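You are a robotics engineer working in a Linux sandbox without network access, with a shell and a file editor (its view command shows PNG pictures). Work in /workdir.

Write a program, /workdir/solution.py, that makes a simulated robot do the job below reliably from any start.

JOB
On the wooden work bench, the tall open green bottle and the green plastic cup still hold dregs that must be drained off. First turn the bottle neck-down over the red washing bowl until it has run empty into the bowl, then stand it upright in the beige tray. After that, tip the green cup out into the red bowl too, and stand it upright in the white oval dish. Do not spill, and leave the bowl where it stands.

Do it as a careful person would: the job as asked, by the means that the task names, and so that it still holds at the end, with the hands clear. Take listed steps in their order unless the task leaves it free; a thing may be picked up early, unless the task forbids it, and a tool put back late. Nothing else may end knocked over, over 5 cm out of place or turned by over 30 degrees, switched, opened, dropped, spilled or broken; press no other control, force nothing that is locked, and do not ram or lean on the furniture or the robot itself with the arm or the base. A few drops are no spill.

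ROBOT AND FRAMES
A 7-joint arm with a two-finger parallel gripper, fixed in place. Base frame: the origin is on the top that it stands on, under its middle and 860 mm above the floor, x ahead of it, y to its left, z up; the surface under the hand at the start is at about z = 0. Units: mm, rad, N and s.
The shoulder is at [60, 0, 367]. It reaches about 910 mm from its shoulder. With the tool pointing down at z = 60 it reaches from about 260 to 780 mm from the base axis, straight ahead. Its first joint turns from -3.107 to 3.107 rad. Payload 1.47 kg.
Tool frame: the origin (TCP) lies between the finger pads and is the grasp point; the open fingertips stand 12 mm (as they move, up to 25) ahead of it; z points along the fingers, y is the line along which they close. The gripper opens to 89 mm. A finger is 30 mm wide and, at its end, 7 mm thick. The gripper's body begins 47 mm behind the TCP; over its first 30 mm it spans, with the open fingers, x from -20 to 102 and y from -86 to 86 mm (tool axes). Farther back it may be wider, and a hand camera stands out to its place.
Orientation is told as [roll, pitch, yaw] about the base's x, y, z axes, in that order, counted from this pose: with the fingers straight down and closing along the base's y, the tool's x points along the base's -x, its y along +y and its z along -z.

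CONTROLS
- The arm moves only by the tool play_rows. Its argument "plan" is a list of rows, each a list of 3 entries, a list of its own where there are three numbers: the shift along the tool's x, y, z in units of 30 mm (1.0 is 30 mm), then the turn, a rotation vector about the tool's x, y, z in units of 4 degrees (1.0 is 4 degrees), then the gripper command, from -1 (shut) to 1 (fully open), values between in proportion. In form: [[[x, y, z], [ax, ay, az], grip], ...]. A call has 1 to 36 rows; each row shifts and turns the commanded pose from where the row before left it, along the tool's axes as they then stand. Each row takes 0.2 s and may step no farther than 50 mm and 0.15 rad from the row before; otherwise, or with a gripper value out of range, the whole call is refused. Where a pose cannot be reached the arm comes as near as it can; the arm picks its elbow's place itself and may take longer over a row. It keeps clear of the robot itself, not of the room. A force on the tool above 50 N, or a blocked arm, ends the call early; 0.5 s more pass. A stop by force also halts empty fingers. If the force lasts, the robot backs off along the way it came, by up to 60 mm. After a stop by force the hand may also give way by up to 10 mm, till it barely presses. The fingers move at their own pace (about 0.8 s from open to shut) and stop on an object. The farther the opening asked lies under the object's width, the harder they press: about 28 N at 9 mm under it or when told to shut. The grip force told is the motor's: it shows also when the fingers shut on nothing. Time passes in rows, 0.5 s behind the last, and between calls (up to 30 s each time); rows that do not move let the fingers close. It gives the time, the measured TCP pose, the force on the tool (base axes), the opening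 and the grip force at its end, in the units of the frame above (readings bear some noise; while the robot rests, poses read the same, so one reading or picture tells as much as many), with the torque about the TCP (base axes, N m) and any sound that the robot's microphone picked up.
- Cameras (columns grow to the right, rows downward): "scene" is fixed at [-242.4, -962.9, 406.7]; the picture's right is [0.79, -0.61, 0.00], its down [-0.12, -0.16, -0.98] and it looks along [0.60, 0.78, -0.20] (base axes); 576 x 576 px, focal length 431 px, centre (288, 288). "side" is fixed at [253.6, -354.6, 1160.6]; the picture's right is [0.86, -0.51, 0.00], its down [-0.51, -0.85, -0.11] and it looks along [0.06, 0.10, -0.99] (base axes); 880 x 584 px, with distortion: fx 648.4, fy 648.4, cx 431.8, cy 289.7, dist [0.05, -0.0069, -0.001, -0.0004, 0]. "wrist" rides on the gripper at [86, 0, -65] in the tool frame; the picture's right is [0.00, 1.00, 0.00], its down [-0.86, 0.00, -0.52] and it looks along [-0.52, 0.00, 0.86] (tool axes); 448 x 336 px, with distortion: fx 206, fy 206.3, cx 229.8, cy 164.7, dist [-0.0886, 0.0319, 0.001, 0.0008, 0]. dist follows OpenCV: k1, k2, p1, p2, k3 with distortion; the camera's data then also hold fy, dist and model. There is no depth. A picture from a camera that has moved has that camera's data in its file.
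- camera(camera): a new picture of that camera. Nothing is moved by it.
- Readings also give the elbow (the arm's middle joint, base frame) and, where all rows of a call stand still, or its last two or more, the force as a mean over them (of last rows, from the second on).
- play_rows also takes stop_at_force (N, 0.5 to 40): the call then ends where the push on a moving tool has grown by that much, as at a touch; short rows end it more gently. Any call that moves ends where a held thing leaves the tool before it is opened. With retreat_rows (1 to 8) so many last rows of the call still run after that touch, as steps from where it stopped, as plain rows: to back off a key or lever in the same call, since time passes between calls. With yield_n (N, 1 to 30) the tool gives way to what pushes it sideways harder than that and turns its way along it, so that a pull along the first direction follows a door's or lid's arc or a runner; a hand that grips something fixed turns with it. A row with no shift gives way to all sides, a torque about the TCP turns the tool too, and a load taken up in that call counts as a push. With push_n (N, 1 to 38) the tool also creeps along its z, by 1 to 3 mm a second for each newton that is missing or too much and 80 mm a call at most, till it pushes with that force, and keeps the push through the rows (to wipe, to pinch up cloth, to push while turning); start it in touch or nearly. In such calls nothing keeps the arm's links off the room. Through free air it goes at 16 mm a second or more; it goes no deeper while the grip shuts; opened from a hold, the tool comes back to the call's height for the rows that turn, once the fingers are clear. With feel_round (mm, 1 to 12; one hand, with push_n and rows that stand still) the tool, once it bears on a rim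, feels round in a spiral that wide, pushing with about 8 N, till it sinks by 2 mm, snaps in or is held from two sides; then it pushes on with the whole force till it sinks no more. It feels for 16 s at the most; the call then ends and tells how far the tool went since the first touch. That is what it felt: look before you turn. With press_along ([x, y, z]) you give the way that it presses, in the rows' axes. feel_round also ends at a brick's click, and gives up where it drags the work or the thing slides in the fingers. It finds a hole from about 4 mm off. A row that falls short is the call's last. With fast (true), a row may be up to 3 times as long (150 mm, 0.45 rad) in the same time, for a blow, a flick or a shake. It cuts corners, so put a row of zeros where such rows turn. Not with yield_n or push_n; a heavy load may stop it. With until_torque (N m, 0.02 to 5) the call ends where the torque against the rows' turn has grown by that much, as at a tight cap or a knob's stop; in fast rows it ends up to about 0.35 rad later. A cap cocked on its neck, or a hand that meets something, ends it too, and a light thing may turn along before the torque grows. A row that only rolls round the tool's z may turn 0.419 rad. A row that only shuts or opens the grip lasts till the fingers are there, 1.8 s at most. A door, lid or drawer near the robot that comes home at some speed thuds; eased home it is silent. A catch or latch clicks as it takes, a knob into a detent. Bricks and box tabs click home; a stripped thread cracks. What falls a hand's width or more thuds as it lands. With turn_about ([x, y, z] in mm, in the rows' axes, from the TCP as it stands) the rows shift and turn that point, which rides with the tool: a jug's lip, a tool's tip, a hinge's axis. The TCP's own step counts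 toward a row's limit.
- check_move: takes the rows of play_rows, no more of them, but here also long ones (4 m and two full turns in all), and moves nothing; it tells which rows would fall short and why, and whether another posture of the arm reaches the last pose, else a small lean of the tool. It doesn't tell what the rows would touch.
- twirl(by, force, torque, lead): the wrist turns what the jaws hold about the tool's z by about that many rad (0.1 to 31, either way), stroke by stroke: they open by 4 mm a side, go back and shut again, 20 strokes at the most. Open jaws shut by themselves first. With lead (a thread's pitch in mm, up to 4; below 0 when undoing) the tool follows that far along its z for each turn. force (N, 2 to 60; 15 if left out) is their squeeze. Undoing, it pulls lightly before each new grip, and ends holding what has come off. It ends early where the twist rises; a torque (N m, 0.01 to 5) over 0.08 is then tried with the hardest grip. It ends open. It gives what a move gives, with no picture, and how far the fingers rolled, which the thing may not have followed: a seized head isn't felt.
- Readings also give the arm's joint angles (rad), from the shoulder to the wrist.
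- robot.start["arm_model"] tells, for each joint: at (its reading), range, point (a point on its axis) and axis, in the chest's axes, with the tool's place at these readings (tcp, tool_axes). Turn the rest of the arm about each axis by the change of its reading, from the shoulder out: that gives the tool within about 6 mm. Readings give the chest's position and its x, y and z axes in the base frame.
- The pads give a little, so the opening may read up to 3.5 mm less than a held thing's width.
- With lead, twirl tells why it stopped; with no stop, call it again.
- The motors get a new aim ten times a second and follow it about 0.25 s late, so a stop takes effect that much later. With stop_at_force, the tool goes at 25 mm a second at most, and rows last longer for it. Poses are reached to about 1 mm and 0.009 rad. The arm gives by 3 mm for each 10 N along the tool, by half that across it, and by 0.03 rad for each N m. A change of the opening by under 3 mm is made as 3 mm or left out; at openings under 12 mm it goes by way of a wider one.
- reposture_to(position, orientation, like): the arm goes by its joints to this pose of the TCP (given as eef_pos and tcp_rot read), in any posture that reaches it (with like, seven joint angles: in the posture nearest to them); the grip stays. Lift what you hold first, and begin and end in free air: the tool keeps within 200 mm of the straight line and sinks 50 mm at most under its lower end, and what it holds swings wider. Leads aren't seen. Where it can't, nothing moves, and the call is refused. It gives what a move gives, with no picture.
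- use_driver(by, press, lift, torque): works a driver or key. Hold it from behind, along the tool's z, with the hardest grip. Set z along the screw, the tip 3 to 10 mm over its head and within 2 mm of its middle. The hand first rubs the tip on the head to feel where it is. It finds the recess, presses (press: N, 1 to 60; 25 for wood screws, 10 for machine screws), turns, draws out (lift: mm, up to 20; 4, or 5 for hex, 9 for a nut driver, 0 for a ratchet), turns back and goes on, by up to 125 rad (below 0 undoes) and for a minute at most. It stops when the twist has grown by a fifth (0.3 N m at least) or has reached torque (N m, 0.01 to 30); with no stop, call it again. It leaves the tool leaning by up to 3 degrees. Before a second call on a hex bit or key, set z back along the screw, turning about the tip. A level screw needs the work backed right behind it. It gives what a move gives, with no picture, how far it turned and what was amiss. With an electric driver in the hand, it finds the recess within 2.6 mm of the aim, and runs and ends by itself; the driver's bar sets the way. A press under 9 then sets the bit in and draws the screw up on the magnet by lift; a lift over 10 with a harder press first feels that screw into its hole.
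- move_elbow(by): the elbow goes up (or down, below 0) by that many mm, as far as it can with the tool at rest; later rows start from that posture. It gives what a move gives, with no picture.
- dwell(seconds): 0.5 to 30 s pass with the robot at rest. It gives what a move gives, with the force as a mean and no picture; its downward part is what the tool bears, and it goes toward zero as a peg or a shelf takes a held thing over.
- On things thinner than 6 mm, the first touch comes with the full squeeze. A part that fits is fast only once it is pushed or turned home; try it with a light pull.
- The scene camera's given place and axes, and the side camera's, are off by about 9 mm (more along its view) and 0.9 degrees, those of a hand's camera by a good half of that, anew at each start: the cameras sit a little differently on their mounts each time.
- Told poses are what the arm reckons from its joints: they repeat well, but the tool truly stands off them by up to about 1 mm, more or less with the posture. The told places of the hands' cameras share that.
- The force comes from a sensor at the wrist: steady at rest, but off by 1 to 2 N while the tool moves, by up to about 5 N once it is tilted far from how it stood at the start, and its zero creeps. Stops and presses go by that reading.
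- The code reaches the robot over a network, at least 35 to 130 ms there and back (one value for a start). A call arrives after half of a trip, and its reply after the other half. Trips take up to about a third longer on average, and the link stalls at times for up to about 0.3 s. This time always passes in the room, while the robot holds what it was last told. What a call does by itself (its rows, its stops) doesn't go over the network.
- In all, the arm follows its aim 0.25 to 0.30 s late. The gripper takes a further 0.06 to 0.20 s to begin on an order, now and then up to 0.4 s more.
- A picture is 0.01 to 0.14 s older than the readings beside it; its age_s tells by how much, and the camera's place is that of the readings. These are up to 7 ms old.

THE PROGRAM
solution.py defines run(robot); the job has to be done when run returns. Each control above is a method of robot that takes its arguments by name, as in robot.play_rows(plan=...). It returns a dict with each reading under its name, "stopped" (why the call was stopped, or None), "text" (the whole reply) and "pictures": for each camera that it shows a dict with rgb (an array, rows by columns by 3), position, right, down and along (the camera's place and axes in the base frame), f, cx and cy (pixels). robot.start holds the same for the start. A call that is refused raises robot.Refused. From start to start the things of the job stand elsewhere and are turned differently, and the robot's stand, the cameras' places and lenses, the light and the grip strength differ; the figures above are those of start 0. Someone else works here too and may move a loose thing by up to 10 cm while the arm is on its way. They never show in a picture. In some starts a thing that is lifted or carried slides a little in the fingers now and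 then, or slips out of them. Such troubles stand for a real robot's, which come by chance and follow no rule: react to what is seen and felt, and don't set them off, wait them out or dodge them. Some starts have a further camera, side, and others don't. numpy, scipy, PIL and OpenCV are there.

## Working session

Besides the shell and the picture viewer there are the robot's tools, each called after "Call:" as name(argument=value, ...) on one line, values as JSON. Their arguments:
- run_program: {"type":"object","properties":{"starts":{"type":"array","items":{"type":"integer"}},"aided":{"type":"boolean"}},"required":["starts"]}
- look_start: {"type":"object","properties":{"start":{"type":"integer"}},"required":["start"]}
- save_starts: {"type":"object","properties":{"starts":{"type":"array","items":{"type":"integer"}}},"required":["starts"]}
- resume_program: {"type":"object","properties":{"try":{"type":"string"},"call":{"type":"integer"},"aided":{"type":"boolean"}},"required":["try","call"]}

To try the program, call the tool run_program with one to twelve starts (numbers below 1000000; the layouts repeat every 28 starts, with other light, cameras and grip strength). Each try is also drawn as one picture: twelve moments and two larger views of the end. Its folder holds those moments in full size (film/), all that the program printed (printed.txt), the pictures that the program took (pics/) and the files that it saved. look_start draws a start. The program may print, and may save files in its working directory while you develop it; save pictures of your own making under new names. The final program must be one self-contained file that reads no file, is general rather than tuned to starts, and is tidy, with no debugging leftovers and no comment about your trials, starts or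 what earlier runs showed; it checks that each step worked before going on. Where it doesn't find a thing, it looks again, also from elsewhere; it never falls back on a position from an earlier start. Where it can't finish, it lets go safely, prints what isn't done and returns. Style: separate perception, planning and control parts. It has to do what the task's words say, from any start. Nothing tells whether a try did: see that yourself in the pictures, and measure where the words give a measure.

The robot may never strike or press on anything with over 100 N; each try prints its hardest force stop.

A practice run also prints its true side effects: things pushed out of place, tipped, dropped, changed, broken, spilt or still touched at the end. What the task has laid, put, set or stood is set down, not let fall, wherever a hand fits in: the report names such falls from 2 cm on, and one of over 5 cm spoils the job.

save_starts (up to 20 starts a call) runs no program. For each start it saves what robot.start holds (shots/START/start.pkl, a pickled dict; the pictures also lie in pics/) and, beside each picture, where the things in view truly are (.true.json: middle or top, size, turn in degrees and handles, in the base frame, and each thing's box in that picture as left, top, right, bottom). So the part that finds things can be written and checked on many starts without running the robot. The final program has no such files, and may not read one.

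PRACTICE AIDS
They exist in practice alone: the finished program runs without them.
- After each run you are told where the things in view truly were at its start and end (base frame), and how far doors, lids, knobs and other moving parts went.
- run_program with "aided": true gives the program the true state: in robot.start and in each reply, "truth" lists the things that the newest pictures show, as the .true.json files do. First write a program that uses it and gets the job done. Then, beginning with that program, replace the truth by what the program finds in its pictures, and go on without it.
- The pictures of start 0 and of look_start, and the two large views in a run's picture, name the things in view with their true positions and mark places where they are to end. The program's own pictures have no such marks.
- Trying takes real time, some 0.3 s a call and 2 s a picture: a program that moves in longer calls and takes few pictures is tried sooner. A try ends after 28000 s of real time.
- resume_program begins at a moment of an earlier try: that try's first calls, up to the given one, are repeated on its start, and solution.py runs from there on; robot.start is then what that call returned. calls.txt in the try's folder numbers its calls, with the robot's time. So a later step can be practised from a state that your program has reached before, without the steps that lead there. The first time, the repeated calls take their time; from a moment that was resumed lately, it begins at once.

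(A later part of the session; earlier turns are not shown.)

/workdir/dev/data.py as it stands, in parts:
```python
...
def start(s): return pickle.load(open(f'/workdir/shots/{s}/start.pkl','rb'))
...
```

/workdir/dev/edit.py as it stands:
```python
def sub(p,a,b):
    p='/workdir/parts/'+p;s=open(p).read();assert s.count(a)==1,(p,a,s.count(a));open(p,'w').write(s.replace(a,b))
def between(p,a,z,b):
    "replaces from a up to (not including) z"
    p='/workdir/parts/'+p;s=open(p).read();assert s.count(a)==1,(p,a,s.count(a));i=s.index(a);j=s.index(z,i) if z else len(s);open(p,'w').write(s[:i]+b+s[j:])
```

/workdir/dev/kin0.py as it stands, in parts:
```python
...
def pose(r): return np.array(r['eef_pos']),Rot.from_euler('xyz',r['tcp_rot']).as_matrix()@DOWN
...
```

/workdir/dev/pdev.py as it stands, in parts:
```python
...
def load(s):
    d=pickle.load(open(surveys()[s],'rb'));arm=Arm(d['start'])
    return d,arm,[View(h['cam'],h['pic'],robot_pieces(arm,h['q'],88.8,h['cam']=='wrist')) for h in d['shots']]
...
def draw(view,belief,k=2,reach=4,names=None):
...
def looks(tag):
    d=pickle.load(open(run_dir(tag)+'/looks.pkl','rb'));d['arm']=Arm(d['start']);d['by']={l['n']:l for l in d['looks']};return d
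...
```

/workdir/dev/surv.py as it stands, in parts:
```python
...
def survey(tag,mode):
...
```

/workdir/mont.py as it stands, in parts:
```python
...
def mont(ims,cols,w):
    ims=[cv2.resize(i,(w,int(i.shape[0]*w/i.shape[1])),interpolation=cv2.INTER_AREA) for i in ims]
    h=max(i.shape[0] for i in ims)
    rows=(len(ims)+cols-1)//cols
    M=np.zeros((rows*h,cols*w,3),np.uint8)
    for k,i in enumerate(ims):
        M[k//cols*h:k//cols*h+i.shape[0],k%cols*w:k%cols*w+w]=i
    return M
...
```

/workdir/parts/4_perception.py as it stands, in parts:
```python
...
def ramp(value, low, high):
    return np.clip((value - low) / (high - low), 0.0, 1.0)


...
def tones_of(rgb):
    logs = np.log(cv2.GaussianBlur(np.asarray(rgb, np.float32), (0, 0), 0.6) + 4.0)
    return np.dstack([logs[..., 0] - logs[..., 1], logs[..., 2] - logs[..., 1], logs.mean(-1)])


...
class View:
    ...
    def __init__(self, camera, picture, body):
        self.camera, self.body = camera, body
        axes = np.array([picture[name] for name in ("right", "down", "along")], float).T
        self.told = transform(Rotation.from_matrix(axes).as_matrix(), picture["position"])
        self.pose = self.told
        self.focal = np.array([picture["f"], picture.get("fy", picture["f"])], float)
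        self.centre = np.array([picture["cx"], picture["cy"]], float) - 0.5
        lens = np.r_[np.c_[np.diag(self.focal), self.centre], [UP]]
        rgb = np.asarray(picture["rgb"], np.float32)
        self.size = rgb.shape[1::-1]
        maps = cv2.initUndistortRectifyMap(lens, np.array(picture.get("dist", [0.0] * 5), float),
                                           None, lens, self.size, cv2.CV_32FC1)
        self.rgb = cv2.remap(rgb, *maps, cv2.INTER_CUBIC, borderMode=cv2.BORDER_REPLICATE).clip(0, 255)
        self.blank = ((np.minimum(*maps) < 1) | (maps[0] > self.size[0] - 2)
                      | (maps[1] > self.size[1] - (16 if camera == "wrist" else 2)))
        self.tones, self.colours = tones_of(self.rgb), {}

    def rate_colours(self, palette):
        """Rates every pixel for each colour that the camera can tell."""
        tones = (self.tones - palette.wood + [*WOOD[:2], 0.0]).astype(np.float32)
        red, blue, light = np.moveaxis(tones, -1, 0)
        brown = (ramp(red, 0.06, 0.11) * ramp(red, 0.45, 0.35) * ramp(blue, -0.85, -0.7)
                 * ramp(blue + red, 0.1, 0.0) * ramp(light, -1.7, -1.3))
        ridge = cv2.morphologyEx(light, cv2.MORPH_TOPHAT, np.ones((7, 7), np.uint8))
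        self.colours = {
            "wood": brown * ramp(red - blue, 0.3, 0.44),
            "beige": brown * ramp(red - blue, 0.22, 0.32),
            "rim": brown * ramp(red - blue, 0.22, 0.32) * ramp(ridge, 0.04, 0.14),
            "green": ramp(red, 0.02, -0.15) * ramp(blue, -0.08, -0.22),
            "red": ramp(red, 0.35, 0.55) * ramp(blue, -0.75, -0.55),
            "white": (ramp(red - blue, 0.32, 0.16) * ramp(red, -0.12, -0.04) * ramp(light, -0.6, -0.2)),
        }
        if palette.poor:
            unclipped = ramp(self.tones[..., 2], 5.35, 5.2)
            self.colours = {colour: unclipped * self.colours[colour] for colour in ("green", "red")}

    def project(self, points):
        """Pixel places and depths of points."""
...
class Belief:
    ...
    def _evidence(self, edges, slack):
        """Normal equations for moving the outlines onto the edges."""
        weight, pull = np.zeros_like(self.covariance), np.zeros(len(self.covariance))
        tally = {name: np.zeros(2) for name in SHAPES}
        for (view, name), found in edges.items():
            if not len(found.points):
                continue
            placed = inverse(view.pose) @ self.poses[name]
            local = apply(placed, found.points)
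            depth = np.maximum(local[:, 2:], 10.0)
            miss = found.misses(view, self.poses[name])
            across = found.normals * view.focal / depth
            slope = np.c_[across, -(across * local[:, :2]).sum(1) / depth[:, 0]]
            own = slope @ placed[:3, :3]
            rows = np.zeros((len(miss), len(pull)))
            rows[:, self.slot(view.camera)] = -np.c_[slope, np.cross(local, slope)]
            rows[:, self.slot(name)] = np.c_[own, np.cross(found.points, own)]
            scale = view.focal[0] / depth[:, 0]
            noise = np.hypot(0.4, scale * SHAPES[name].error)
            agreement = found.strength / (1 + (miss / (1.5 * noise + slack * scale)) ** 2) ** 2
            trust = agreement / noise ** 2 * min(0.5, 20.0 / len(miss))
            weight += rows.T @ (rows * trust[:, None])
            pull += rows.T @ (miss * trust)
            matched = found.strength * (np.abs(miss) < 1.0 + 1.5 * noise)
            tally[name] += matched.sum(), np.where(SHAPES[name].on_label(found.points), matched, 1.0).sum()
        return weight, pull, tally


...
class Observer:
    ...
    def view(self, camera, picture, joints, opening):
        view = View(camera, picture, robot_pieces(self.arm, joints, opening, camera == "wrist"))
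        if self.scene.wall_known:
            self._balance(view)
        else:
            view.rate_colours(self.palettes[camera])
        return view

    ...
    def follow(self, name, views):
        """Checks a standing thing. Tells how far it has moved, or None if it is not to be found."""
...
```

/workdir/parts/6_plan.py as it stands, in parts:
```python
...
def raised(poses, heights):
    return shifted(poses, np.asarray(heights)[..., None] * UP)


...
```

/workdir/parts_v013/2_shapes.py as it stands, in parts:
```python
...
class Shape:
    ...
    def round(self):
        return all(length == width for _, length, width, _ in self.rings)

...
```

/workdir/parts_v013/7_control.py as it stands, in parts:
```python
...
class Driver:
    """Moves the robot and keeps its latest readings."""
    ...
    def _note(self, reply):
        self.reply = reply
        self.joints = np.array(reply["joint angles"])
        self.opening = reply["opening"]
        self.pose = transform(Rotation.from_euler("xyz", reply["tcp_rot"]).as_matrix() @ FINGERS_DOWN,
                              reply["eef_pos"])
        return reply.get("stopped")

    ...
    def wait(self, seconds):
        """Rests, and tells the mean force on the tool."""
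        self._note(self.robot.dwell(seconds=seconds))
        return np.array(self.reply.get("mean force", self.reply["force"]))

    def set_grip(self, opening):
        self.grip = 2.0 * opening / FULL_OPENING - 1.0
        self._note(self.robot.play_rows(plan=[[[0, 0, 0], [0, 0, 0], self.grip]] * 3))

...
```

```bash
cd /workdir/dev; export OMP_NUM_THREADS=1 OPENBLAS_NUM_THREADS=1; (for m in noside scenewhite cyannoside; do echo $m; python3 surv.py $m 011 012 013 2>&1; done > /tmp/a.txt  &) ; for m in wristwhite scenewhitenoside; do echo $m; python3 surv.py $m 011 012 013; done; sleep 45; cat /tmp/a.txt
```

```text
wristwhite
0   bow7 bot3 cup259 dis15 tra13 f-238 v151 | 1   bow2 bot0 cup2 dis3 tra2 f-154 v195 | 2   bow2 bot2 cup2 dis1 tra2 f-189 v343 | 3   bow4 bot4 cup4 dis1 tra2 f-140 v153 | 4   bow4 bot5 cup2 dis1 tra2 f-140 v217 | 5   bow4 bot4 cup3 dis4 tra4 f-147 v113 | 7  ['cup'] bow4 bot6 dis2 tra4 f-133 v141 | 8   bow1 bot2 cup2 dis2 tra2 f-140 v239 | 10   bow2 bot2 cup2 dis3 tra2 f-175 v157 | 11   bow1 bot2 cup2 dis2 tra1 f-182 v284 | 12   bow3 bot4 cup3 dis4 tra2 f-182 v250 | 13   bow2 bot2 cup2 dis2 tra1 f-133 v136 | 14   bow3 bot2 cup2 dis4 tra5 f-182 v186 | 15   bow4 bot3 cup4 dis2 tra4 f-140 v279 | 16   bow1 bot1 cup1 dis2 tra3 f-133 v219 | 9   bow0 bot1 cup1 dis2 tra1 f-161 v264 | 19   bow1 bot0 cup0 dis3 tra2 f-189 v182 | 20  ['cup'] bow7 bot9 dis7 tra7 f-189 v170 | 21   bow1 bot1 cup2 dis2 tra1 f-133 v198 | 22   bow6 bot4 cup6 dis8 tra7 f-126 v110 | 23  ['cup'] bow10 bot9 dis9 tra10 f-154 v210 | 24   bow2 bot3 cup2 dis1 tra1 f-133 v260 | 26   bow9 bot6 cup11 dis11 tra11 f-154 v150 | 27  ['cup'] bow2 bot5 dis6 tra4 f-140 v100 | 
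scenewhitenoside
0   bow0 bot1 cup1 dis1 tra1 f-189 v162 | 1   bow1 bot1 cup2 dis1 tra1 f-133 v131 | 2   bow1 bot1 cup1 dis0 tra1 f-140 v119 | 3   bow0 bot1 cup0 dis1 tra1 f-133 v131 | 4   bow2 bot2 cup3 dis1 tra2 f-133 v105 | 5   bow2 bot2 cup3 dis2 tra3 f-133 v126 | 7   bow2 bot3 cup2 dis2 tra2 f-119 v125 | 8   bow1 bot1 cup3 dis3 tra3 f-133 v138 | 10   bow2 bot2 cup2 dis3 tra3 f-133 v133 | 11   bow1 bot3 cup1 dis2 tra2 f-133 v100 | 12   bow1 bot2 cup2 dis1 tra1 f-133 v147 | 13   bow2 bot1 cup1 dis1 tra1 f-133 v120 | 14   bow2 bot2 cup2 dis2 tra1 f-175 v151 | 15   bow2 bot1 cup1 dis1 tra1 f-140 v131 | 16   bow1 bot1 cup1 dis1 tra2 f-119 v118 | 9   bow0 bot1 cup1 dis2 tra1 f-133 v135 | 19   bow0 bot0 cup1 dis1 tra1 f-133 v134 | 20   bow1 bot1 cup1 dis1 tra1 f-133 v154 | 21   bow1 bot1 cup2 dis1 tra1 f-147 v162 | 22   bow2 bot1 cup1 dis0 tra1 f-133 v136 | 23   bow1 bot2 cup1 dis1 tra1 f-133 v131 | 24   bow2 bot3 cup2 dis2 tra1 f-133 v123 | 26   bow1 bot2 cup2 dis2 tra2 f-133 v149 | 27   bow1 bot1 cup1 dis0 tra0 f-133 v128 | 
noside
0   bow0 bot1 cup1 dis1 tra1 f-196 v133 | 1   bow1 bot1 cup2 dis1 tra1 f-147 v115 | 2   bow1 bot1 cup1 dis0 tra1 f-133 v113 | 3   bow1 bot1 cup0 dis1 tra1 f-133 v113 | 4   bow2 bot2 cup3 dis1 tra2 f-126 v92 | 5   bow2 bot2 cup3 dis2 tra3 f-140 v120 | 7   bow2 bot3 cup2 dis2 tra2 f-133 v94 | 8   bow2 bot1 cup2 dis3 tra3 f-147 v136 | 10   bow2 bot2 cup2 dis3 tra3 f-140 v118 | 11   bow1 bot3 cup1 dis2 tra2 f-133 v96 | 12   bow1 bot1 cup2 dis1 tra1 f-147 v125 | 13   bow2 bot1 cup2 dis1 tra1 f-133 v118 | 14   bow2 bot2 cup2 dis2 tra1 f-182 v140 | 15   bow2 bot1 cup1 dis1 tra2 f-140 v123 | 16   bow1 bot1 cup2 dis1 tra2 f-126 v114 | 9   bow0 bot1 cup1 dis2 tra1 f-133 v133 | 19   bow0 bot0 cup1 dis1 tra1 f-140 v127 | 20   bow1 bot0 cup1 dis1 tra1 f-140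 v141 | 21   bow1 bot1 cup2 dis1 tra1 f-147 v135 | 22   bow2 bot1 cup2 dis0 tra1 f-133 v122 | 23   bow1 bot1 cup1 dis1 tra1 f-140 v119 | 24   bow2 bot3 cup2 dis2 tra1 f-140 v111 | 26   bow1 bot2 cup2 dis2 tra2 f-147 v122 | 27   bow1 bot1 cup1 dis0 tra0 f-133 v122 | 
scenewhite
0   bow0 bot1 cup0 dis1 tra1 f-182 v109 | 1   bow1 bot1 cup2 dis1 tra1 f-133 v121 | 2   bow1 bot1 cup1 dis0 tra1 f-133 v103 | 3   bow0 bot1 cup0 dis1 tra1 f-133 v101 | 4   bow2 bot2 cup3 dis1 tra2 f-133 v99 | 5   bow2 bot2 cup3 dis2 tra3 f-133 v104 | 7   bow2 bot3 cup2 dis2 tra2 f-133 v129 | 8   bow1 bot1 cup2 dis3 tra3 f-133 v130 | 10   bow2 bot2 cup2 dis3 tra3 f-133 v120 | 11   bow1 bot2 cup1 dis2 tra2 f-133 v89 | 12   bow1 bot1 cup2 dis1 tra1 f-133 v110 | 13   bow2 bot1 cup1 dis1 tra1 f-133 v105 | 14   bow2 bot2 cup3 dis2 tra1 f-182 v131 | 15   bow2 bot1 cup1 dis1 tra1 f-133 v120 | 16   bow1 bot1 cup2 dis1 tra2 f-133 v118 | 9   bow0 bot1 cup1 dis2 tra1 f-133 v124 | 19   bow0 bot1 cup0 dis1 tra1 f-133 v130 | 20   bow1 bot1 cup1 dis1 tra1 f-133 v104 | 21   bow1 bot1 cup2 dis1 tra1 f-147 v159 | 22   bow2 bot2 cup1 dis0 tra1 f-133 v104 | 23   bow1 bot2 cup1 dis1 tra1 f-133 v113 | 24   bow2 bot3 cup2 dis2 tra1 f-133 v100 | 26   bow1 bot2 cup2 dis2 tra2 f-133 v82 | 27   bow1 bot1 cup1 dis0 tra0 f-133 v93 | 
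cyannoside
0 ROOM!  bow1 bot2 cup0 dis5 tra5 f-336 v517 | 1   bow2 bot1 cup2 dis5 tra5 f-168 v317 | 2 ROOM!  bow1 bot1 cup1 dis6 tra8 f-350 v664 | 3   bow0 bot1 cup1 dis3 tra35 f-168 v374 | 4   bow3 bot2 cup2 dis3 tra64 f-175 v317 | 5   bow2 bot2 cup3 dis10 tra143 f-203 v382 | 7   bow2 bot3 cup2 dis1 tra18 f-126 v365 | 8 ROOM!  bow2 bot1 cup2 dis4 tra3 f-350 v574 | 10   bow2 bot2 cup2 dis3 tra60 f-175 v401 | 11   bow1 bot2 cup0 dis3 tra5 f-182 v391 | 12   bow1 bot2 cup3 dis4 tra6 f-189 v393 | 13   bow2 bot1 cup2 dis2 tra1 f-168 v330 | 14 ROOM!  bow3 bot2 cup3 dis5 tra6 f-350 v566 | 15   bow2 bot1 cup1 dis3 tra2 f-203 v449 | 16   bow1 bot1 cup1 dis6 tra5 f-168 v366 | 9   bow0 bot0 cup1 dis5 tra5 f-175 v371 | 19   bow0 bot0 cup0 dis6 tra5 f-182 v344 | 20   bow0 bot1 cup2 dis2 tra1 f-189 v377 | 
```

```bash
cd /workdir/dev; export OMP_NUM_THREADS=1 OPENBLAS_NUM_THREADS=1; python3 - <<'E'
from edit import *
sub('4_perception.py',"unclipped = ramp(self.tones[..., 2], 5.35, 5.2)","unclipped = ramp(self.rgb.min(-1), 210.0, 180.0)")
E
(python3 surv.py wristcyan 011 015_start39 > /tmp/a.txt 2>&1 &); python3 surv.py wristwhite 011 013; cat /tmp/a.txt; python3 - <<'E'
from surv import *
ims=[]
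for tag in ('011_start0','013_start26'):
    d,s,o,miss,views=survey(tag,'wristwhite')
    for v in [v for v in views if v.camera=='wrist'][1:3]:
        ims+=[draw(v,o.belief)]
    ims.append(np.dstack([0*v.colours['red'],v.colours['green'],v.colours['red']]).__mul__(255).astype(np.uint8))
cv2.imwrite('../v/a.png',mont(ims,3,450))
E
```

```text
0   bow11 bot5 cup264 dis19 tra17 f-238 v148 | 1   bow2 bot0 cup2 dis3 tra2 f-154 v195 | 2   bow2 bot2 cup1 dis2 tra2 f-196 v347 | 3   bow4 bot4 cup4 dis4 tra4 f-140 v152 | 4   bow4 bot4 cup2 dis1 tra3 f-140 v218 | 5   bow4 bot3 cup3 dis4 tra4 f-140 v112 | 7  ['cup'] bow4 bot6 dis3 tra3 f-126 v140 | 8   bow1 bot2 cup1 dis1 tra1 f-140 v239 | 19   bow1 bot0 cup0 dis3 tra2 f-189 v182 | 20  ['cup'] bow7 bot9 dis7 tra7 f-182 v167 | 21   bow1 bot1 cup1 dis2 tra1 f-133 v198 | 22  ['cup'] bow9 bot3 dis15 tra27 f-119 v109 | 23   bow11 bot7 cup5 dis14 tra14 f-147 v205 | 24   bow2 bot3 cup1 dis1 tra2 f-133 v260 | 26   bow9 bot6 cup10 dis10 tra11 f-161 v151 | 27   bow3 bot2 cup1 dis6 tra5 f-140 v102 | 
0   bow1 bot1 cup1 dis0 tra1 f-252 v165 | 1   bow2 bot1 cup2 dis3 tra2 f-154 v196 | 2   bow1 bot1 cup1 dis1 tra2 f-196 v346 | 3   bow0 bot1 cup0 dis1 tra0 f-140 v152 | 4   bow3 bot2 cup2 dis3 tra3 f-133 v217 | 5   bow2 bot1 cup3 dis4 tra3 f-140 v113 | 7   bow2 bot3 cup3 dis2 tra2 f-126 v138 | 8   bow2 bot1 cup2 dis3 tra3 f-140 v240 | 39   bow0 bot2 cup1 dis1 tra0 f-133 v220 | 
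27   bow1 bot1 cup1 dis3 tra2 f-189 v384 | 
```

View /workdir/v/a.png

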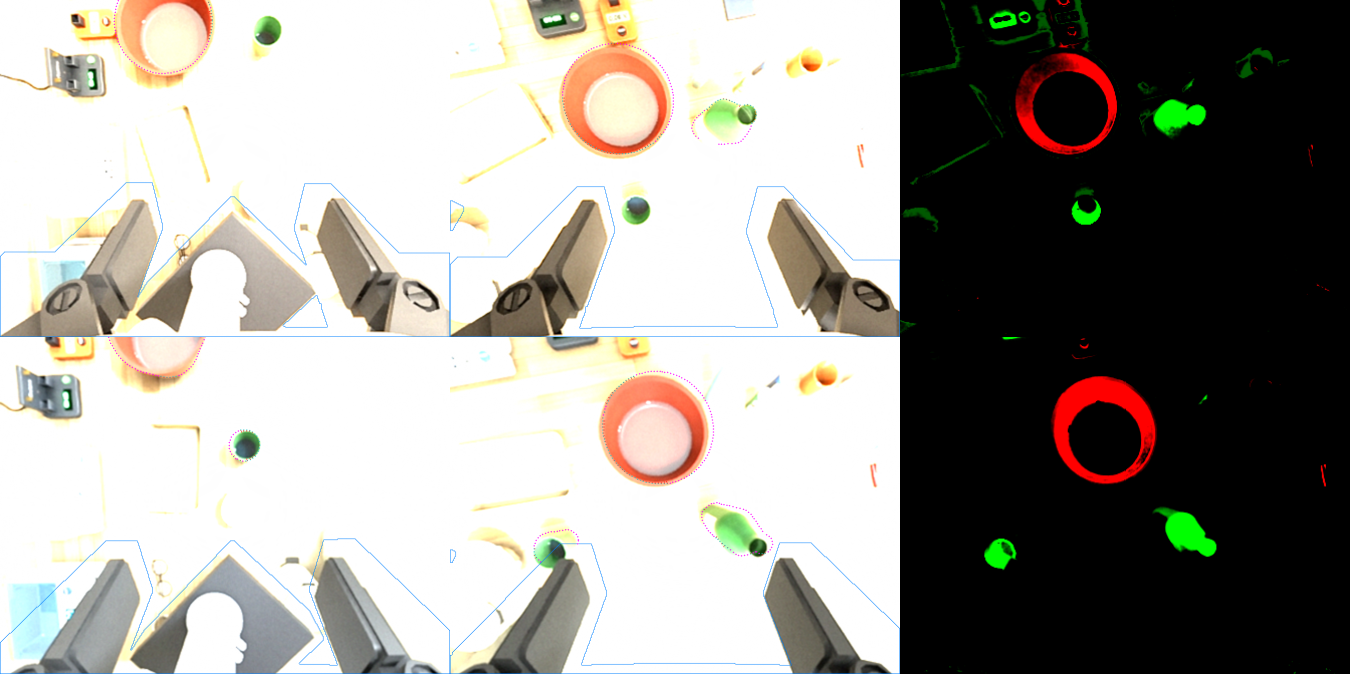

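```bash
cd /workdir/dev; export OMP_NUM_THREADS=1 OPENBLAS_NUM_THREADS=1; python3 - <<'E'
from edit import *
P='4_perception.py'
sub(P,"self.tones, self.colours = tones_of(self.rgb), {}","self.tones, self.colours = tones_of(self.rgb), {}\n        self.blur = 0.4  # how far its edges may lie off, in pixels")
sub(P,"""            self.colours = {colour: unclipped * self.colours[colour] for colour in ("green", "red")}
""","""            self.colours = {colour: unclipped * self.colours[colour] for colour in ("green", "red")}
            self.blur = 2.0
""")
sub(P,"np.hypot(0.4, scale * SHAPES[name].error)","np.hypot(view.blur, scale * SHAPES[name].error)")
E
(python3 surv.py wristcyan 011 015_start39 > /tmp/b.txt 2>&1 &); python3 surv.py wristwhite 011 013; cat /tmp/b.txt
```

```text
0   bow2 bot1 cup1 dis5 tra4 f-259 v168 | 1   bow2 bot1 cup1 dis2 tra2 f-154 v195 | 2   bow3 bot3 cup2 dis1 tra2 f-189 v342 | 3   bow3 bot3 cup3 dis1 tra2 f-140 v153 | 4   bow2 bot2 cup1 dis4 tra3 f-140 v219 | 5   bow2 bot1 cup2 dis4 tra3 f-140 v114 | 7   bow3 bot5 cup4 dis2 tra3 f-126 v138 | 8   bow2 bot2 cup2 dis3 tra3 f-140 v239 | 19   bow1 bot0 cup0 dis2 tra2 f-189 v180 | 20   bow2 bot3 cup1 dis1 tra2 f-182 v167 | 21   bow1 bot0 cup2 dis2 tra1 f-133 v197 | 22   bow2 bot2 cup3 dis2 tra2 f-133 v116 | 23   bow9 bot8 cup7 dis7 tra9 f-154 v211 | 24   bow4 bot4 cup2 dis3 tra4 f-133 v258 | 26   bow10 bot8 cup10 dis9 tra10 f-154 v151 | 27   bow1 bot4 cup1 dis2 tra1 f-140 v100 | 
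0   bow1 bot2 cup1 dis1 tra1 f-252 v165 | 1   bow3 bot1 cup2 dis3 tra2 f-154 v194 | 2   bow2 bot2 cup2 dis2 tra2 f-189 v341 | 3   bow1 bot0 cup0 dis1 tra1 f-140 v152 | 4   bow3 bot2 cup2 dis3 tra3 f-140 v218 | 5   bow2 bot1 cup3 dis4 tra3 f-140 v113 | 7   bow2 bot3 cup3 dis1 tra2 f-126 v137 | 8   bow1 bot2 cup2 dis2 tra2 f-140 v238 | 39   bow1 bot2 cup1 dis1 tra1 f-133 v219 | 
```

Call:
run_program(starts=[39,132], aided=true)

```text
start 39: the program ran to its end; ended at 243 s after 159 calls; force stops 0; side effects: none; picture: runs/018_start39/film.png
truly, at the start (base frame, mm): toilet cleaner bottle middle [110.0, -175.0, 132.0], turned 73.0 degrees; washing bowl middle [147.0, -438.0, 40.0], turned 133.0 degrees; welcome tray middle [327.0, -619.0, 18.0], turned -146.0 degrees; dosing cup middle [413.0, -393.0, 35.0], turned 125.0 degrees; soap dish middle [518.0, -517.0, 26.0], turned 109.0 degrees; guest shampoo cap middle [-42.0, -212.0, 74.0], turned 145.0 degrees; guest shampoo bottle middle [-42.0, -212.0, 39.0], turned 145.0 degrees; guest shower gel cap middle [-106.0, -191.0, 74.0], turned 120.0 degrees; electric toothbrush on button middle [10.0, -301.0, 115.0], slid to -0.0 (shut 0.0, open 3.0); white toothbrush head middle [2.0, -310.0, 185.0], turned 135.0 degrees; guest shower gel bottle middle [-106.0, -191.0, 39.0], turned 120.0 degrees; electric toothbrush middle [0.0, -311.0, 86.0], turned 135.0 degrees
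truly, at the end (base frame, mm): toilet cleaner bottle middle [327.0, -618.0, 136.0], turned -127.0 degrees; washing bowl middle [147.0, -438.0, 40.0], turned 133.0 degrees; welcome tray middle [327.0, -619.0, 18.0], turned -146.0 degrees; dosing cup middle [518.0, -515.0, 69.0], turned 131.0 degrees; soap dish middle [519.0, -517.0, 26.0], turned 109.0 degrees; tap aerator middle [495.0, -750.0, 6.0], turned 135.0 degrees; descaler tablet middle [414.0, -810.0, 6.0], turned -175.0 degrees
truly, parts that move: electric toothbrush on button slides from 0 (shut) to 3 (open) mm: -0 at the start, -0 to -0 on the way, -0 at the end; battery tester test button slides from 0 (shut) to 3 (open) mm: -0 at the start, -0 to -0 on the way, -0 at the end; guest soap box flap turns from 0 (shut) to 150 (open) degrees: -0 at the start, -0 to -0 on the way, -0 at the end; battery charger charge button slides from 0 (shut) to 3 (open) mm: -0 at the start, -0 to -0 on the way, -0 at the end; ultraviolet steriliser start button slides from 0 (shut) to 3 (open) mm: -0 at the start, -0 to -0 on the way, -0 at the end; ultraviolet steriliser lid turns from 0 (shut) to 105 (open) degrees: -0 at the start, -0 to -0 on the way, -0 at the end; ultrasonic cleaner start button slides from 0 (shut) to 3 (open) mm: -0 at the start, -0 to -0 on the way, -0 at the end; bench batteries drawer slides from 0 (shut) to 370 (open) mm: 0 at the start, 0 to 0 on the way, 0 at the end

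start 132: the program ran to its end; ended at 398 s after 279 calls; force stops 0; side effects: dosing cup tipped; spilled 15 ml or g; something was spilt; picture: runs/018_start132/film.png
truly, at the start (base frame, mm): toilet cleaner bottle middle [548.0, -660.0, 132.0], turned 54.0 degrees; washing bowl middle [622.0, -398.0, 40.0], turned 132.0 degrees; welcome tray middle [429.0, -140.0, 18.0], turned -154.0 degrees; dosing cup middle [347.0, -400.0, 35.0], turned -1.0 degrees; soap dish middle [224.0, -277.0, 26.0], turned -95.0 degrees; tap aerator middle [283.0, -28.0, 6.0], turned -45.0 degrees; ultraviolet steriliser start button middle [569.0, -39.0, 46.0], slid to -0.0 (shut 0.0, open 3.0)
truly, at the end (base frame, mm): toilet cleaner bottle middle [428.0, -144.0, 136.0], turned 76.0 degrees; washing bowl middle [622.0, -398.0, 40.0], turned 132.0 degrees; welcome tray middle [429.0, -140.0, 18.0], turned -154.0 degrees; dosing cup middle [459.0, -496.0, 32.0], turned 43.0 degrees; soap dish middle [224.0, -277.0, 26.0], turned -95.0 degrees; white toothbrush head middle [776.0, -468.0, 185.0], turned -45.0 degrees; electric toothbrush on button middle [768.0, -476.0, 115.0], slid to -0.0 (shut 0.0, open 3.0); electric toothbrush middle [778.0, -466.0, 86.0], turned -45.0 degrees
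truly, parts that move: ultraviolet steriliser start button slides from 0 (shut) to 3 (open) mm: -0 at the start, -0 to -0 on the way, -0 at the end; electric toothbrush on button slides from 0 (shut) to 3 (open) mm: -0 at the start, -0 to -0 on the way, -0 at the end; battery tester test button slides from 0 (shut) to 3 (open) mm: -0 at the start, -0 to -0 on the way, -0 at the end; battery charger charge button slides from 0 (shut) to 3 (open) mm: -0 at the start, -0 to -0 on the way, -0 at the end; ultraviolet steriliser lid turns from 0 (shut) to 105 (open) degrees: -0 at the start, -0 to -0 on the way, -0 at the end; ultrasonic cleaner start button slides from 0 (shut) to 3 (open) mm: -0 at the start, -0 to -0 on the way, -0 at the end; tape drawer slides from 0 (shut) to 110 (open) mm: 0 at the start, 0 to 0 on the way, 0 at the end; bench batteries drawer slides from 0 (shut) to 370 (open) mm: -0 at the start, -0 to -0 on the way, -0 at the end
Trying again: the cup has left the fingers.
Trying again: the cup is not where it was.
Trying again: the cup is not where it was.
Trying again: the cup is not where it was.
Trying again: the cup is not where it was.
Trying again: the cup is not where it was.
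Trying again: the cup is not where it was.
Trying again: the cup is not where it was.
Trying again: the cup is not where it was.
Trying again: the cup is not where it was.
Trying again: the cup is not where it was.
Trying again: the cup is not where it was.
Stopped: the cup is not to be found.
Not done: empty the cup, stand the cup in the dish.
```

```bash
cd /workdir; cat > dev/l <<'E'
python3 /workdir/dev/lg.py "$@" | sed -E 's/ [0-9]+:travel [12] the arm took another posture \|//g; s/ sk[0-9]+//g; s/ sp0 le110//g; s/ ro0//g; s/ si-?[0-9]+//g; s/ fa[0-9]+//g' | cut -c1-700
E
chmod +x dev/l; dev/l 016
```

```text
(no output)
```

```bash
cd /workdir; ls runs | tail -5; dev/l 018; export OMP_NUM_THREADS=1; python3 - <<'E'
import sys;sys.path.insert(0,'dev')
import pickle
d=pickle.load(open('runs/018_start132/looks.pkl','rb'))
for n,k,r in d['calls']:
    if k!='camera' and 84<n<112: print(n,k,r['time_s'],r['eef_pos'],r['force'],r['opening'],r['finger_force'],r.get('stopped'),[x for x in r['text'].split('\n') if 'sound' in x or 'hear' in x])
E
grep -A1 -E "^\[(8[5-9]|9[0-9]|10[0-9]|11[0-9]) " runs/018_start132/log.txt | sed -E 's/bow\(.*cup\(/cup(/; s/dis\(.*tra\(\S+//' | cut -c1-200
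```

```text
015_start38
015_start39
015_start40
018_start132
018_start39
018_start39 21:plan b True c10.5 pi40 sp2 le280 | 41:turn b c10.3 sp1 le280 | 46:slid 17.2 | !bot(7,2,7) | 49:touch True 8.4 | 51:touch True 8.5 | !bot(5,2,6) | 58:plan b c6.6 pi10 ti163 | 108:plan c c8.3 pi26 ti123 | cpu 38.6
018_start132 14:plan b True c11.0 pi20 sp0 le280 | 29:turn b c10.5 sp0 le280 | 42:plan b c6.2 sk-7 pi10 ti163 | 65:slid 5.4 | 72:slid 8.4 | 85:plan c c8.0 pi46 ti112 | 100:said Trying again: the cup has left the fingers. | 106:plan c c8.4 pi46 ti123 | 113:cup=None | 113:said Trying again: the cup is not where it was. | 129:plan c c7.9 pi46 ti112 | 136:cup=None | 136:said Trying again: the cup is not where it was. | 143:plan c c8.0 pi46 ti112 | 147:cup=None | 147:said Trying again: the cup is not where it was. | 154:plan c c7.9 pi46 ti112 | 157:cup=None | !cup(-3,-6,3) | 157:said Trying again: the cup is not where it was. | 174:plan c c8.0 pi46 ti112 | 177:cup=None | 177:said Trying again: th
85 play_rows 156.2 [421.8, -222.2, 280.1] [-0.1, 1.5, -1.1] 88.9 0.0 None []
86 reposture_to 160.2 [301.0, -438.7, 290.1] [-0.5, 0.8, -0.8] 88.9 0.0 None []
89 play_rows 165.3 [297.0, -439.7, 108.3] [-0.5, 0.9, -0.7] 88.9 0.0 None []
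91 play_rows 167.4 [319.5, -423.9, 82.7] [-0.6, 0.9, -0.7] 88.9 0.0 None []
93 play_rows 169.6 [342.2, -404.5, 51.0] [-0.6, 0.8, -0.6] 88.9 0.0 None []
94 play_rows 171.2 [342.2, -404.6, 51.1] [-0.4, 0.7, -0.4] 68.4 26.2 None []
96 play_rows 173.4 [342.6, -405.6, 106.3] [-0.5, 0.8, -1.7] 68.4 26.2 None []
99 play_rows 175.7 [346.4, -406.3, 182.4] [-0.5, 0.9, -0.8] 58.1 0.0 stopped in row 6: the held thing left the tool; the commanded pose is now the measured one []
100 dwell 177.2 [346.4, -406.5, 182.3] [-0.6, 0.8, -0.9] 58.1 0.1 None []
101 play_rows 178.8 [346.4, -406.5, 182.3] [-0.6, 0.8, -0.9] 88.9 0.1 None []
102 play_rows 181.1 [346.2, -406.2, 314.4] [-0.6, 0.9, -0.9] 88.9 0.0 None []
103 reposture_to 182.4 [260.4, -415.0, 390.9] [-0.5, 0.3, -0.4] 88.9 0.0 None []
105 reposture_to 184.4 [262.9, -509.4, 394.6] [-0.7, 0.4, -0.8] 88.9 0.1 None []
107 reposture_to 187.6 [323.3, -499.9, 373.3] [0.2, -0.2, 0.1] 88.9 0.1 None []
108 reposture_to 189.1 [335.9, -477.5, 546.6] [0.4, -0.4, 0.4] 88.9 0.0 None []
109 reposture_to 190.8 [260.4, -446.7, 700.1] [0.6, 0.0, 0.3] 88.9 0.1 None []
110 reposture_to 192.9 [215.5, -524.3, 617.1] [0.1, 0.7, 0.0] 88.9 0.1 None []
111 reposture_to 195.2 [394.7, -500.1, 290.6] [-0.5, 0.9, -0.6] 88.9 0.0 None []
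[85 156s] plan cup False c8.0 sk60 pi46 ro0 si50 ti112 fa164 sp0 le110
[86 160s] travel 1 None
[88 160s] check 2 bow=0.4 bot=3.5 cup=0.4 dis=0.9 tra=0.5
       cup(0.96,108)1,-0,-2,t0/0 
[88 160s] replan c8.0 sk60 pi46 ro0 si50 ti112 fa164 sp0 le110
[90 165s] check 1 bow=1.0 bot=0.0 cup=0.9 dis=0.9 tra=0.2
       cup(1.00,97)1,-1,-2,t0/0 
[92 167s] check 1 bow=1.3 bot=0.0 cup=0.2 dis=0.4 tra=0.2
       cup(0.97,123)1,-1,-1,t0/0 
[94 171s] gripped 68.4 26.2
[98 173s] check 2 bow=1.7 bot=0.4 dis=0.7 tra=0.5
       cup(0.94,135)-0,-1,-1,t0/1  hand@[-3. -6. 52.] p46.1
[98 173s] replan c7.8 si50 ti112 fa164 sp0 le110
[100 177s] said Trying again: the cup has left the fingers.
[103 182s] travel 1 None
[105 184s] travel 1 None
[106 184s] plan cup False c8.4 sk345 pi46 ro0 si50 ti123 fa185 sp0 le110
[111 195s] travel 1 None
[113 195s] check 2 bow=0.2 bot=1.2 cup=None dis=0.7 tra=0.2
       cup(0.21,119)-1,-3,3,t0/86 
[113 195s] said Trying again: the cup is not where it was.
[116 201s] travel 1 None
[119 204s] travel 1 None
[123 208s] travel 1 None
```

View /workdir/runs/018_start132/film.png

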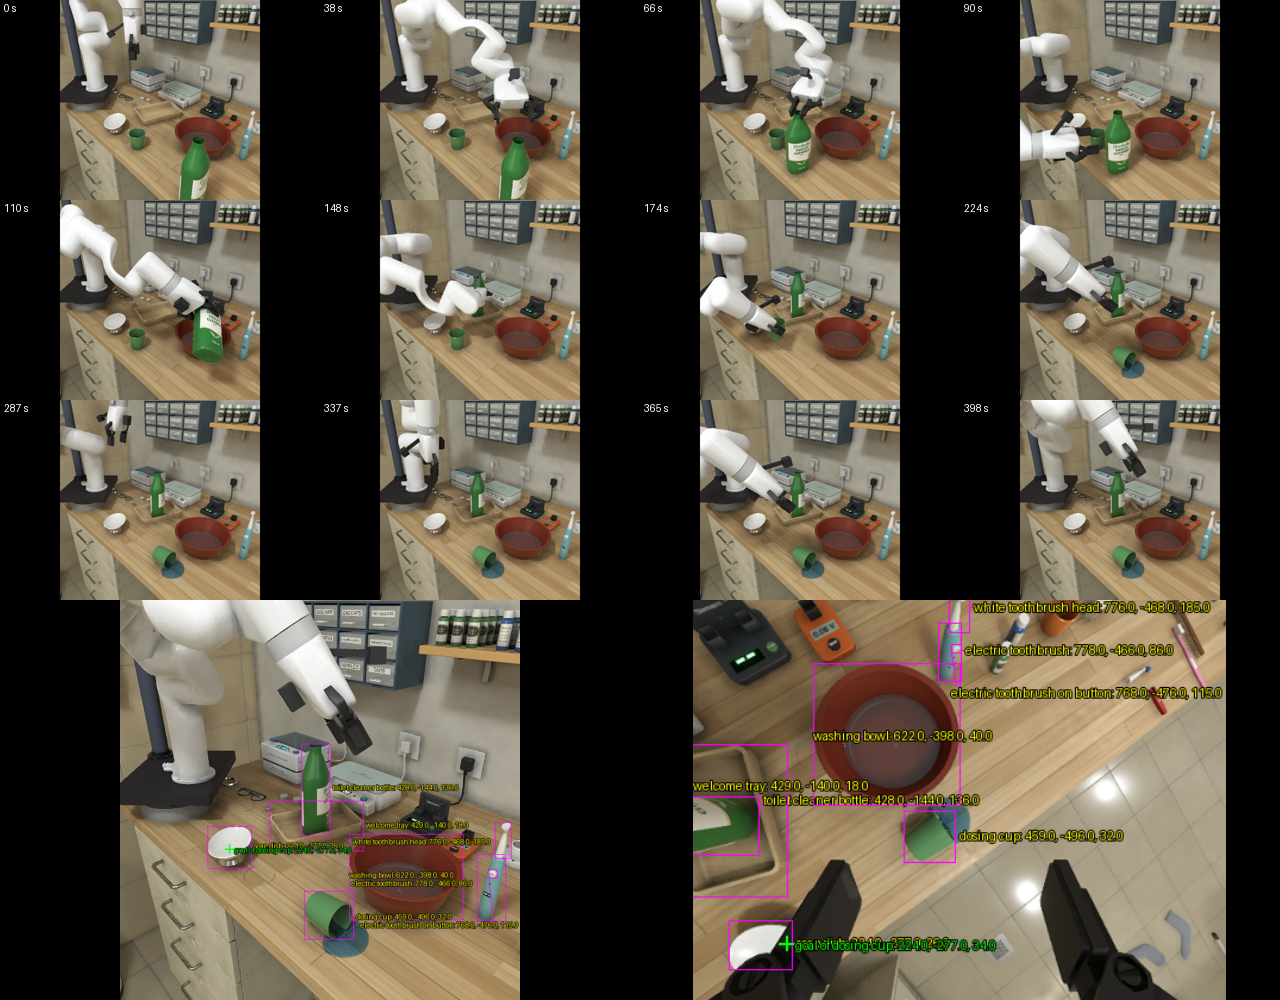

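```bash
cd /workdir; sed -n 92,102p runs/018_start132/calls.txt | cut -c1-200; cat > solution.py <<'E'
def run(robot):
    import numpy as np
    from scipy.spatial.transform import Rotation
    R=Rotation.from_euler('xyz',robot.start['tcp_rot']).as_matrix()@np.diag([-1.,1,-1]) if 'tcp_rot' in robot.start else None
    g=2*58/89-1
    r=robot.dwell(seconds=0.5);R=Rotation.from_euler('xyz',r['tcp_rot']).as_matrix()@np.diag([-1.,1,-1])
    up=R.T@[0,0,1.]
    for i in range(9):
        r=robot.play_rows(plan=[[(up*5/30).tolist(),[0,0,0],g]]*2)
        p=robot.camera(camera='wrist')
        t=[x for x in p['truth'] if x['name']=='dosing cup']
        print(r['time_s'],r['eef_pos'][2],r['opening'],r['finger_force'],r['stopped'] and 'LEFT',t and (t[0]['centre'],t[0]['tilt']))
        if r['stopped']: break
E
```

```text
92 167.4 s camera
93 169.6 s play_rows
94 171.2 s play_rows
95 171.2 s camera
96 173.4 s play_rows
97 173.4 s camera
98 173.5 s camera
99 175.7 s play_rows
100 177.2 s dwell
101 178.8 s play_rows
102 181.1 s play_rows
```

Call:
resume_program(try="018_start132", call=98, aided=true)

```text
start 132: the program ran to its end; ended at 184 s after 19 calls; force stops 0; side effects: dosing cup is still touched; picture: runs/019_start132/film.png
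truly, at the start (base frame, mm): toilet cleaner bottle middle [548.0, -660.0, 132.0], turned 54.0 degrees; washing bowl middle [622.0, -398.0, 40.0], turned 132.0 degrees; welcome tray middle [429.0, -140.0, 18.0], turned -154.0 degrees; dosing cup middle [347.0, -400.0, 35.0], turned -1.0 degrees; soap dish middle [224.0, -277.0, 26.0], turned -95.0 degrees; tap aerator middle [283.0, -28.0, 6.0], turned -45.0 degrees; ultraviolet steriliser start button middle [569.0, -39.0, 46.0], slid to -0.0 (shut 0.0, open 3.0)
truly, at the end (base frame, mm): toilet cleaner bottle middle [428.0, -144.0, 136.0], turned 76.0 degrees; washing bowl middle [622.0, -398.0, 40.0], turned 132.0 degrees; welcome tray middle [429.0, -140.0, 18.0], turned -154.0 degrees; dosing cup middle [345.0, -404.0, 143.0], turned 2.0 degrees; soap dish middle [224.0, -277.0, 26.0], turned -95.0 degrees; tap aerator middle [283.0, -28.0, 6.0], turned -45.0 degrees; white toothbrush head middle [776.0, -468.0, 185.0], turned -45.0 degrees; electric toothbrush on button middle [768.0, -476.0, 115.0], slid to -0.0 (shut 0.0, open 3.0)
truly, parts that move: ultraviolet steriliser start button slides from 0 (shut) to 3 (open) mm: -0 at the start, -0 to -0 on the way, -0 at the end; electric toothbrush on button slides from 0 (shut) to 3 (open) mm: -0 at the start, -0 to -0 on the way, -0 at the end; battery tester test button slides from 0 (shut) to 3 (open) mm: -0 at the start, -0 to -0 on the way, -0 at the end; battery charger charge button slides from 0 (shut) to 3 (open) mm: -0 at the start, -0 to -0 on the way, -0 at the end; ultraviolet steriliser lid turns from 0 (shut) to 105 (open) degrees: -0 at the start, -0 to -0 on the way, -0 at the end; ultrasonic cleaner start button slides from 0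 (shut) to 3 (open) mm: -0 at the start, -0 to -0 on the way, -0 at the end; bench batteries drawer slides from 0 (shut) to 370 (open) mm: -0 at the start, -0 to -0 on the way, -0 at the end
175.7 116.2 68.4 26.4 None ([348.0, -401.0, 100.0], 1)
176.8 126.0 68.4 22.2 None ([344.0, -404.0, 73.0], 5)
177.8 136.5 68.4 26.2 None ([344.0, -404.0, 83.0], 5)
178.8 146.5 68.4 26.4 None ([345.0, -405.0, 93.0], 5)
179.8 156.6 68.4 26.7 None ([344.0, -404.0, 103.0], 5)
180.8 166.1 68.4 27.1 None ([344.0, -404.0, 113.0], 5)
181.8 176.8 68.4 26.8 None ([344.0, -405.0, 123.0], 5)
182.8 186.3 68.4 26.7 None ([345.0, -405.0, 133.0], 5)
183.9 196.9 68.4 26.9 None ([345.0, -404.0, 143.0], 5)
```

```bash
cd /workdir; cat > solution.py <<'E'
import sys; sys.path.insert(0,'/workdir/dev')
def run(robot):
    from src import Driver,raised,np,backed_off
    d=Driver(robot,None)
    def tell(w):
        p=robot.camera(camera='wrist');t=[x for x in p['truth'] if x['name']=='dosing cup']
        print(w,d.reply['time_s'],d.pose[:3,3],d.opening,d.reply['finger_force'],d.reply['stopped'] and 'LEFT',t and (t[0]['centre'],t[0]['tilt']))
    d.follow([raised(d.pose,-16.)],speed=40);d.set_grip(54);tell('grip')
    d.follow([raised(d.pose,55.)],speed=60);tell('55')
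    d.follow([raised(d.pose,110.)]);tell('165')
    d.wait(1);tell('end')
E
```

```text
(no output)
```

Call:
resume_program(try="018_start132", call=93, aided=true)

```text
start 132: the program ran to its end; ended at 180 s after 9 calls; force stops 0; side effects: dosing cup is still touched; picture: runs/020_start132/film.png
truly, at the start (base frame, mm): toilet cleaner bottle middle [548.0, -660.0, 132.0], turned 54.0 degrees; washing bowl middle [622.0, -398.0, 40.0], turned 132.0 degrees; welcome tray middle [429.0, -140.0, 18.0], turned -154.0 degrees; dosing cup middle [347.0, -400.0, 35.0], turned -1.0 degrees; soap dish middle [224.0, -277.0, 26.0], turned -95.0 degrees; tap aerator middle [283.0, -28.0, 6.0], turned -45.0 degrees; ultraviolet steriliser start button middle [569.0, -39.0, 46.0], slid to -0.0 (shut 0.0, open 3.0)
truly, at the end (base frame, mm): toilet cleaner bottle middle [428.0, -144.0, 136.0], turned 76.0 degrees; washing bowl middle [622.0, -398.0, 40.0], turned 132.0 degrees; welcome tray middle [429.0, -140.0, 18.0], turned -154.0 degrees; dosing cup middle [344.0, -404.0, 193.0], turned -1.0 degrees; soap dish middle [224.0, -277.0, 26.0], turned -95.0 degrees; tap aerator middle [283.0, -28.0, 6.0], turned -45.0 degrees; white toothbrush head middle [776.0, -468.0, 185.0], turned -45.0 degrees; electric toothbrush on button middle [768.0, -476.0, 115.0], slid to -0.0 (shut 0.0, open 3.0)
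truly, parts that move: ultraviolet steriliser start button slides from 0 (shut) to 3 (open) mm: -0 at the start, -0 to -0 on the way, -0 at the end; electric toothbrush on button slides from 0 (shut) to 3 (open) mm: -0 at the start, -0 to -0 on the way, -0 at the end; battery tester test button slides from 0 (shut) to 3 (open) mm: -0 at the start, -0 to -0 on the way, -0 at the end; battery charger charge button slides from 0 (shut) to 3 (open) mm: -0 at the start, -0 to -0 on the way, -0 at the end; ultraviolet steriliser lid turns from 0 (shut) to 105 (open) degrees: -0 at the start, -0 to -0 on the way, -0 at the end; ultrasonic cleaner start button slides from 0 (shut) to 3 (open) mm: -0 at the start, -0 to -0 on the way, -0 at the end; bench batteries drawer slides from 0 (shut) to 370 (open) mm: -0 at the start, -0 to -0 on the way, -0 at the end
grip 173.3 [ 342.4 -405.2   35. ] 66.4 27.5 None ([348.0, -401.0, 35.0], 1)
55 175.6 [ 342.2 -405.1   90.6] 66.4 27.4 None ([347.0, -401.0, 91.0], 1)
165 178.0 [ 342.5 -406.   200.6] 67.1 26.9 None ([344.0, -404.0, 193.0], 10)
end 179.6 [ 342.6 -405.9  200.2] 67.1 27.8 None ([344.0, -404.0, 193.0], 10)
```

```bash
cd /workdir; cat > solution.py <<'E'
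import sys; sys.path.insert(0,'/workdir/dev')
def run(robot):
    from src import Driver,raised,np,backed_off
    d=Driver(robot,None);cup=d.opening>50;d.grip=2*(58 if cup else 16)/89-1
    def tell(w):
        p=robot.camera(camera='scene');t=[x for x in p['truth'] if x['name']==('dosing cup' if cup else 'toilet cleaner bottle')]
        print(w,d.reply['time_s'],round(d.pose[2,3]),d.opening,d.reply['finger_force'],d.reply['stopped'] and 'LEFT',t and (t[0]['centre'],t[0]['tilt']))
    tell('grip')
    for i in range(8):
        up=d.pose[:3,:3].T@[0,0,1.]
        d._note(robot.play_rows(plan=[[(up*8/30).tolist(),[0,0,0],d.grip]]));tell(i)
        if d.reply['stopped']: break
E
```

```text
(no output)
```

Call:
resume_program(try="013_start24", call=77, aided=true)

```text
start 24: the program ran to its end; ended at 135 s after 17 calls; force stops 0; side effects: dosing cup is still touched; picture: runs/021_start24/film.png
truly, at the start (base frame, mm): toilet cleaner bottle middle [436.0, -500.0, 132.0], turned 123.0 degrees; washing bowl middle [614.0, -342.0, 40.0], turned 59.0 degrees; welcome tray middle [467.0, -150.0, 18.0], turned -129.0 degrees; dosing cup middle [298.0, -424.0, 35.0], turned -57.0 degrees; soap dish middle [243.0, -283.0, 26.0], turned 22.0 degrees; guest shampoo bottle middle [741.0, -15.0, 509.0], turned -38.0 degrees; guest shampoo bottle middle [771.0, -43.0, 509.0], turned -40.0 degrees; ultraviolet steriliser start button middle [569.0, -40.0, 46.0], slid to -0.0 (shut 0.0, open 3.0); guest shampoo cap middle [741.0, -15.0, 544.0], turned -38.0 degrees; guest shampoo bottle middle [799.0, -70.0, 509.0], turned -46.0 degrees; guest shampoo cap middle [771.0, -43.0, 544.0], turned -40.0 degrees; guest shampoo cap middle [799.0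, -70.0, 544.0], turned -46.0 degrees; guest shampoo bottle middle [771.0, 13.0, 509.0], turned -38.0 degrees; thread tape reel middle [613.0, 166.0, 356.0], turned -45.0 degrees; guest shampoo bottle middle [800.0, -12.0, 509.0], turned -49.0 degrees; guest shower gel bottle middle [849.0, -125.0, 509.0], turned -42.0 degrees
truly, at the end (base frame, mm): toilet cleaner bottle middle [465.0, -152.0, 136.0], turned -102.0 degrees; washing bowl middle [614.0, -342.0, 40.0], turned 59.0 degrees; welcome tray middle [467.0, -150.0, 18.0], turned -129.0 degrees; dosing cup middle [302.0, -424.0, 59.0], turned -47.0 degrees; soap dish middle [243.0, -283.0, 26.0], turned 22.0 degrees; tap aerator middle [283.0, -28.0, 6.0], turned -45.0 degrees
truly, parts that move: ultraviolet steriliser start button slides from 0 (shut) to 3 (open) mm: -0 at the start, -0 to -0 on the way, -0 at the end; electric toothbrush on button slides from 0 (shut) to 3 (open) mm: -0 at the start, -0 to -0 on the way, -0 at the end; battery tester test button slides from 0 (shut) to 3 (open) mm: -0 at the start, -0 to -0 on the way, -0 at the end; battery charger charge button slides from 0 (shut) to 3 (open) mm: -0 at the start, -0 to -0 on the way, -0 at the end; ultraviolet steriliser lid turns from 0 (shut) to 105 (open) degrees: -0 at the start, -0 to -0 on the way, -0 at the end; ultrasonic cleaner start button slides from 0 (shut) to 3 (open) mm: -0 at the start, -0 to -0 on the way, -0 at the end; bench batteries drawer slides from 0 (shut) to 370 (open) mm: 0 at the start, 0 to 0 on the way, 0 at the end
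grip 127.4 51 69.1 27.5 None ([298.0, -423.0, 35.0], 1)
0 128.6 59 69.1 27.5 None ([298.0, -423.0, 43.0], 1)
1 129.5 67 69.1 27.8 None ([298.0, -423.0, 51.0], 1)
2 130.4 75 69.1 27.5 None ([297.0, -422.0, 59.0], 1)
3 131.3 83 69.1 27.4 None ([298.0, -423.0, 67.0], 1)
4 132.2 92 68.8 0.2 None ([302.0, -424.0, 35.0], 0)
5 133.1 100 68.8 27.4 None ([302.0, -424.0, 43.0], 0)
6 133.9 107 68.8 27.0 None ([302.0, -424.0, 51.0], 0)
7 134.8 116 68.8 27.7 None ([301.0, -424.0, 59.0], 0)
```

Call:
resume_program(try="012_start12", call=25, aided=true)

```text
start 12: the program ran to its end; ended at 57 s after 17 calls; force stops 0; side effects: bleach bottle is still touched; picture: runs/022_start12/film.png
truly, at the start (base frame, mm): toilet cleaner bottle middle [577.0, -611.0, 132.0], turned 29.0 degrees; washing bowl middle [641.0, -377.0, 40.0], turned -141.0 degrees; welcome tray middle [414.0, -203.0, 18.0], turned -132.0 degrees; dosing cup middle [357.0, -435.0, 35.0], turned -150.0 degrees; soap dish middle [197.0, -306.0, 26.0], turned -138.0 degrees
truly, at the end (base frame, mm): toilet cleaner bottle middle [579.0, -610.0, 171.0], turned 30.0 degrees; washing bowl middle [641.0, -377.0, 40.0], turned -141.0 degrees; welcome tray middle [414.0, -203.0, 18.0], turned -132.0 degrees; dosing cup middle [357.0, -435.0, 35.0], turned -150.0 degrees; soap dish middle [197.0, -306.0, 26.0], turned -138.0 degrees; white toothbrush head middle [776.0, -468.0, 185.0], turned -45.0 degrees; electric toothbrush on button middle [768.0, -476.0, 115.0], slid to -0.0 (shut 0.0, open 3.0); guest shampoo cap middle [820.0, -565.0, 74.0], turned -35.0 degrees; electric toothbrush middle [778.0, -466.0, 86.0], turned -45.0 degrees; guest shampoo bottle middle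 [820.0, -565.0, 39.0], turned -35.0 degrees; guest shower gel cap middle [884.0, -587.0, 74.0], turned -60.0 degrees; guest shower gel bottle middle [884.0, -587.0, 39.0], turned -60.0 degrees
truly, parts that move: electric toothbrush on button slides from 0 (shut) to 3 (open) mm: -0 at the start, -0 to -0 on the way, -0 at the end
grip 47.0 251 32.1 27.6 None ([577.0, -611.0, 132.0], 0)
0 48.1 259 32.1 27.5 None ([577.0, -610.0, 140.0], 0)
1 49.0 266 32.1 27.7 None ([577.0, -610.0, 147.0], 0)
2 50.7 275 30.0 28.0 None ([579.0, -610.0, 132.0], 1)
3 52.4 283 30.0 27.7 None ([579.0, -610.0, 140.0], 1)
4 53.3 291 30.0 27.8 None ([579.0, -610.0, 148.0], 1)
5 55.0 298 30.0 27.3 None ([579.0, -610.0, 154.0], 1)
6 56.0 306 30.0 28.0 None ([579.0, -610.0, 162.0], 1)
7 56.9 314 30.0 28.0 None ([579.0, -610.0, 171.0], 1)
```

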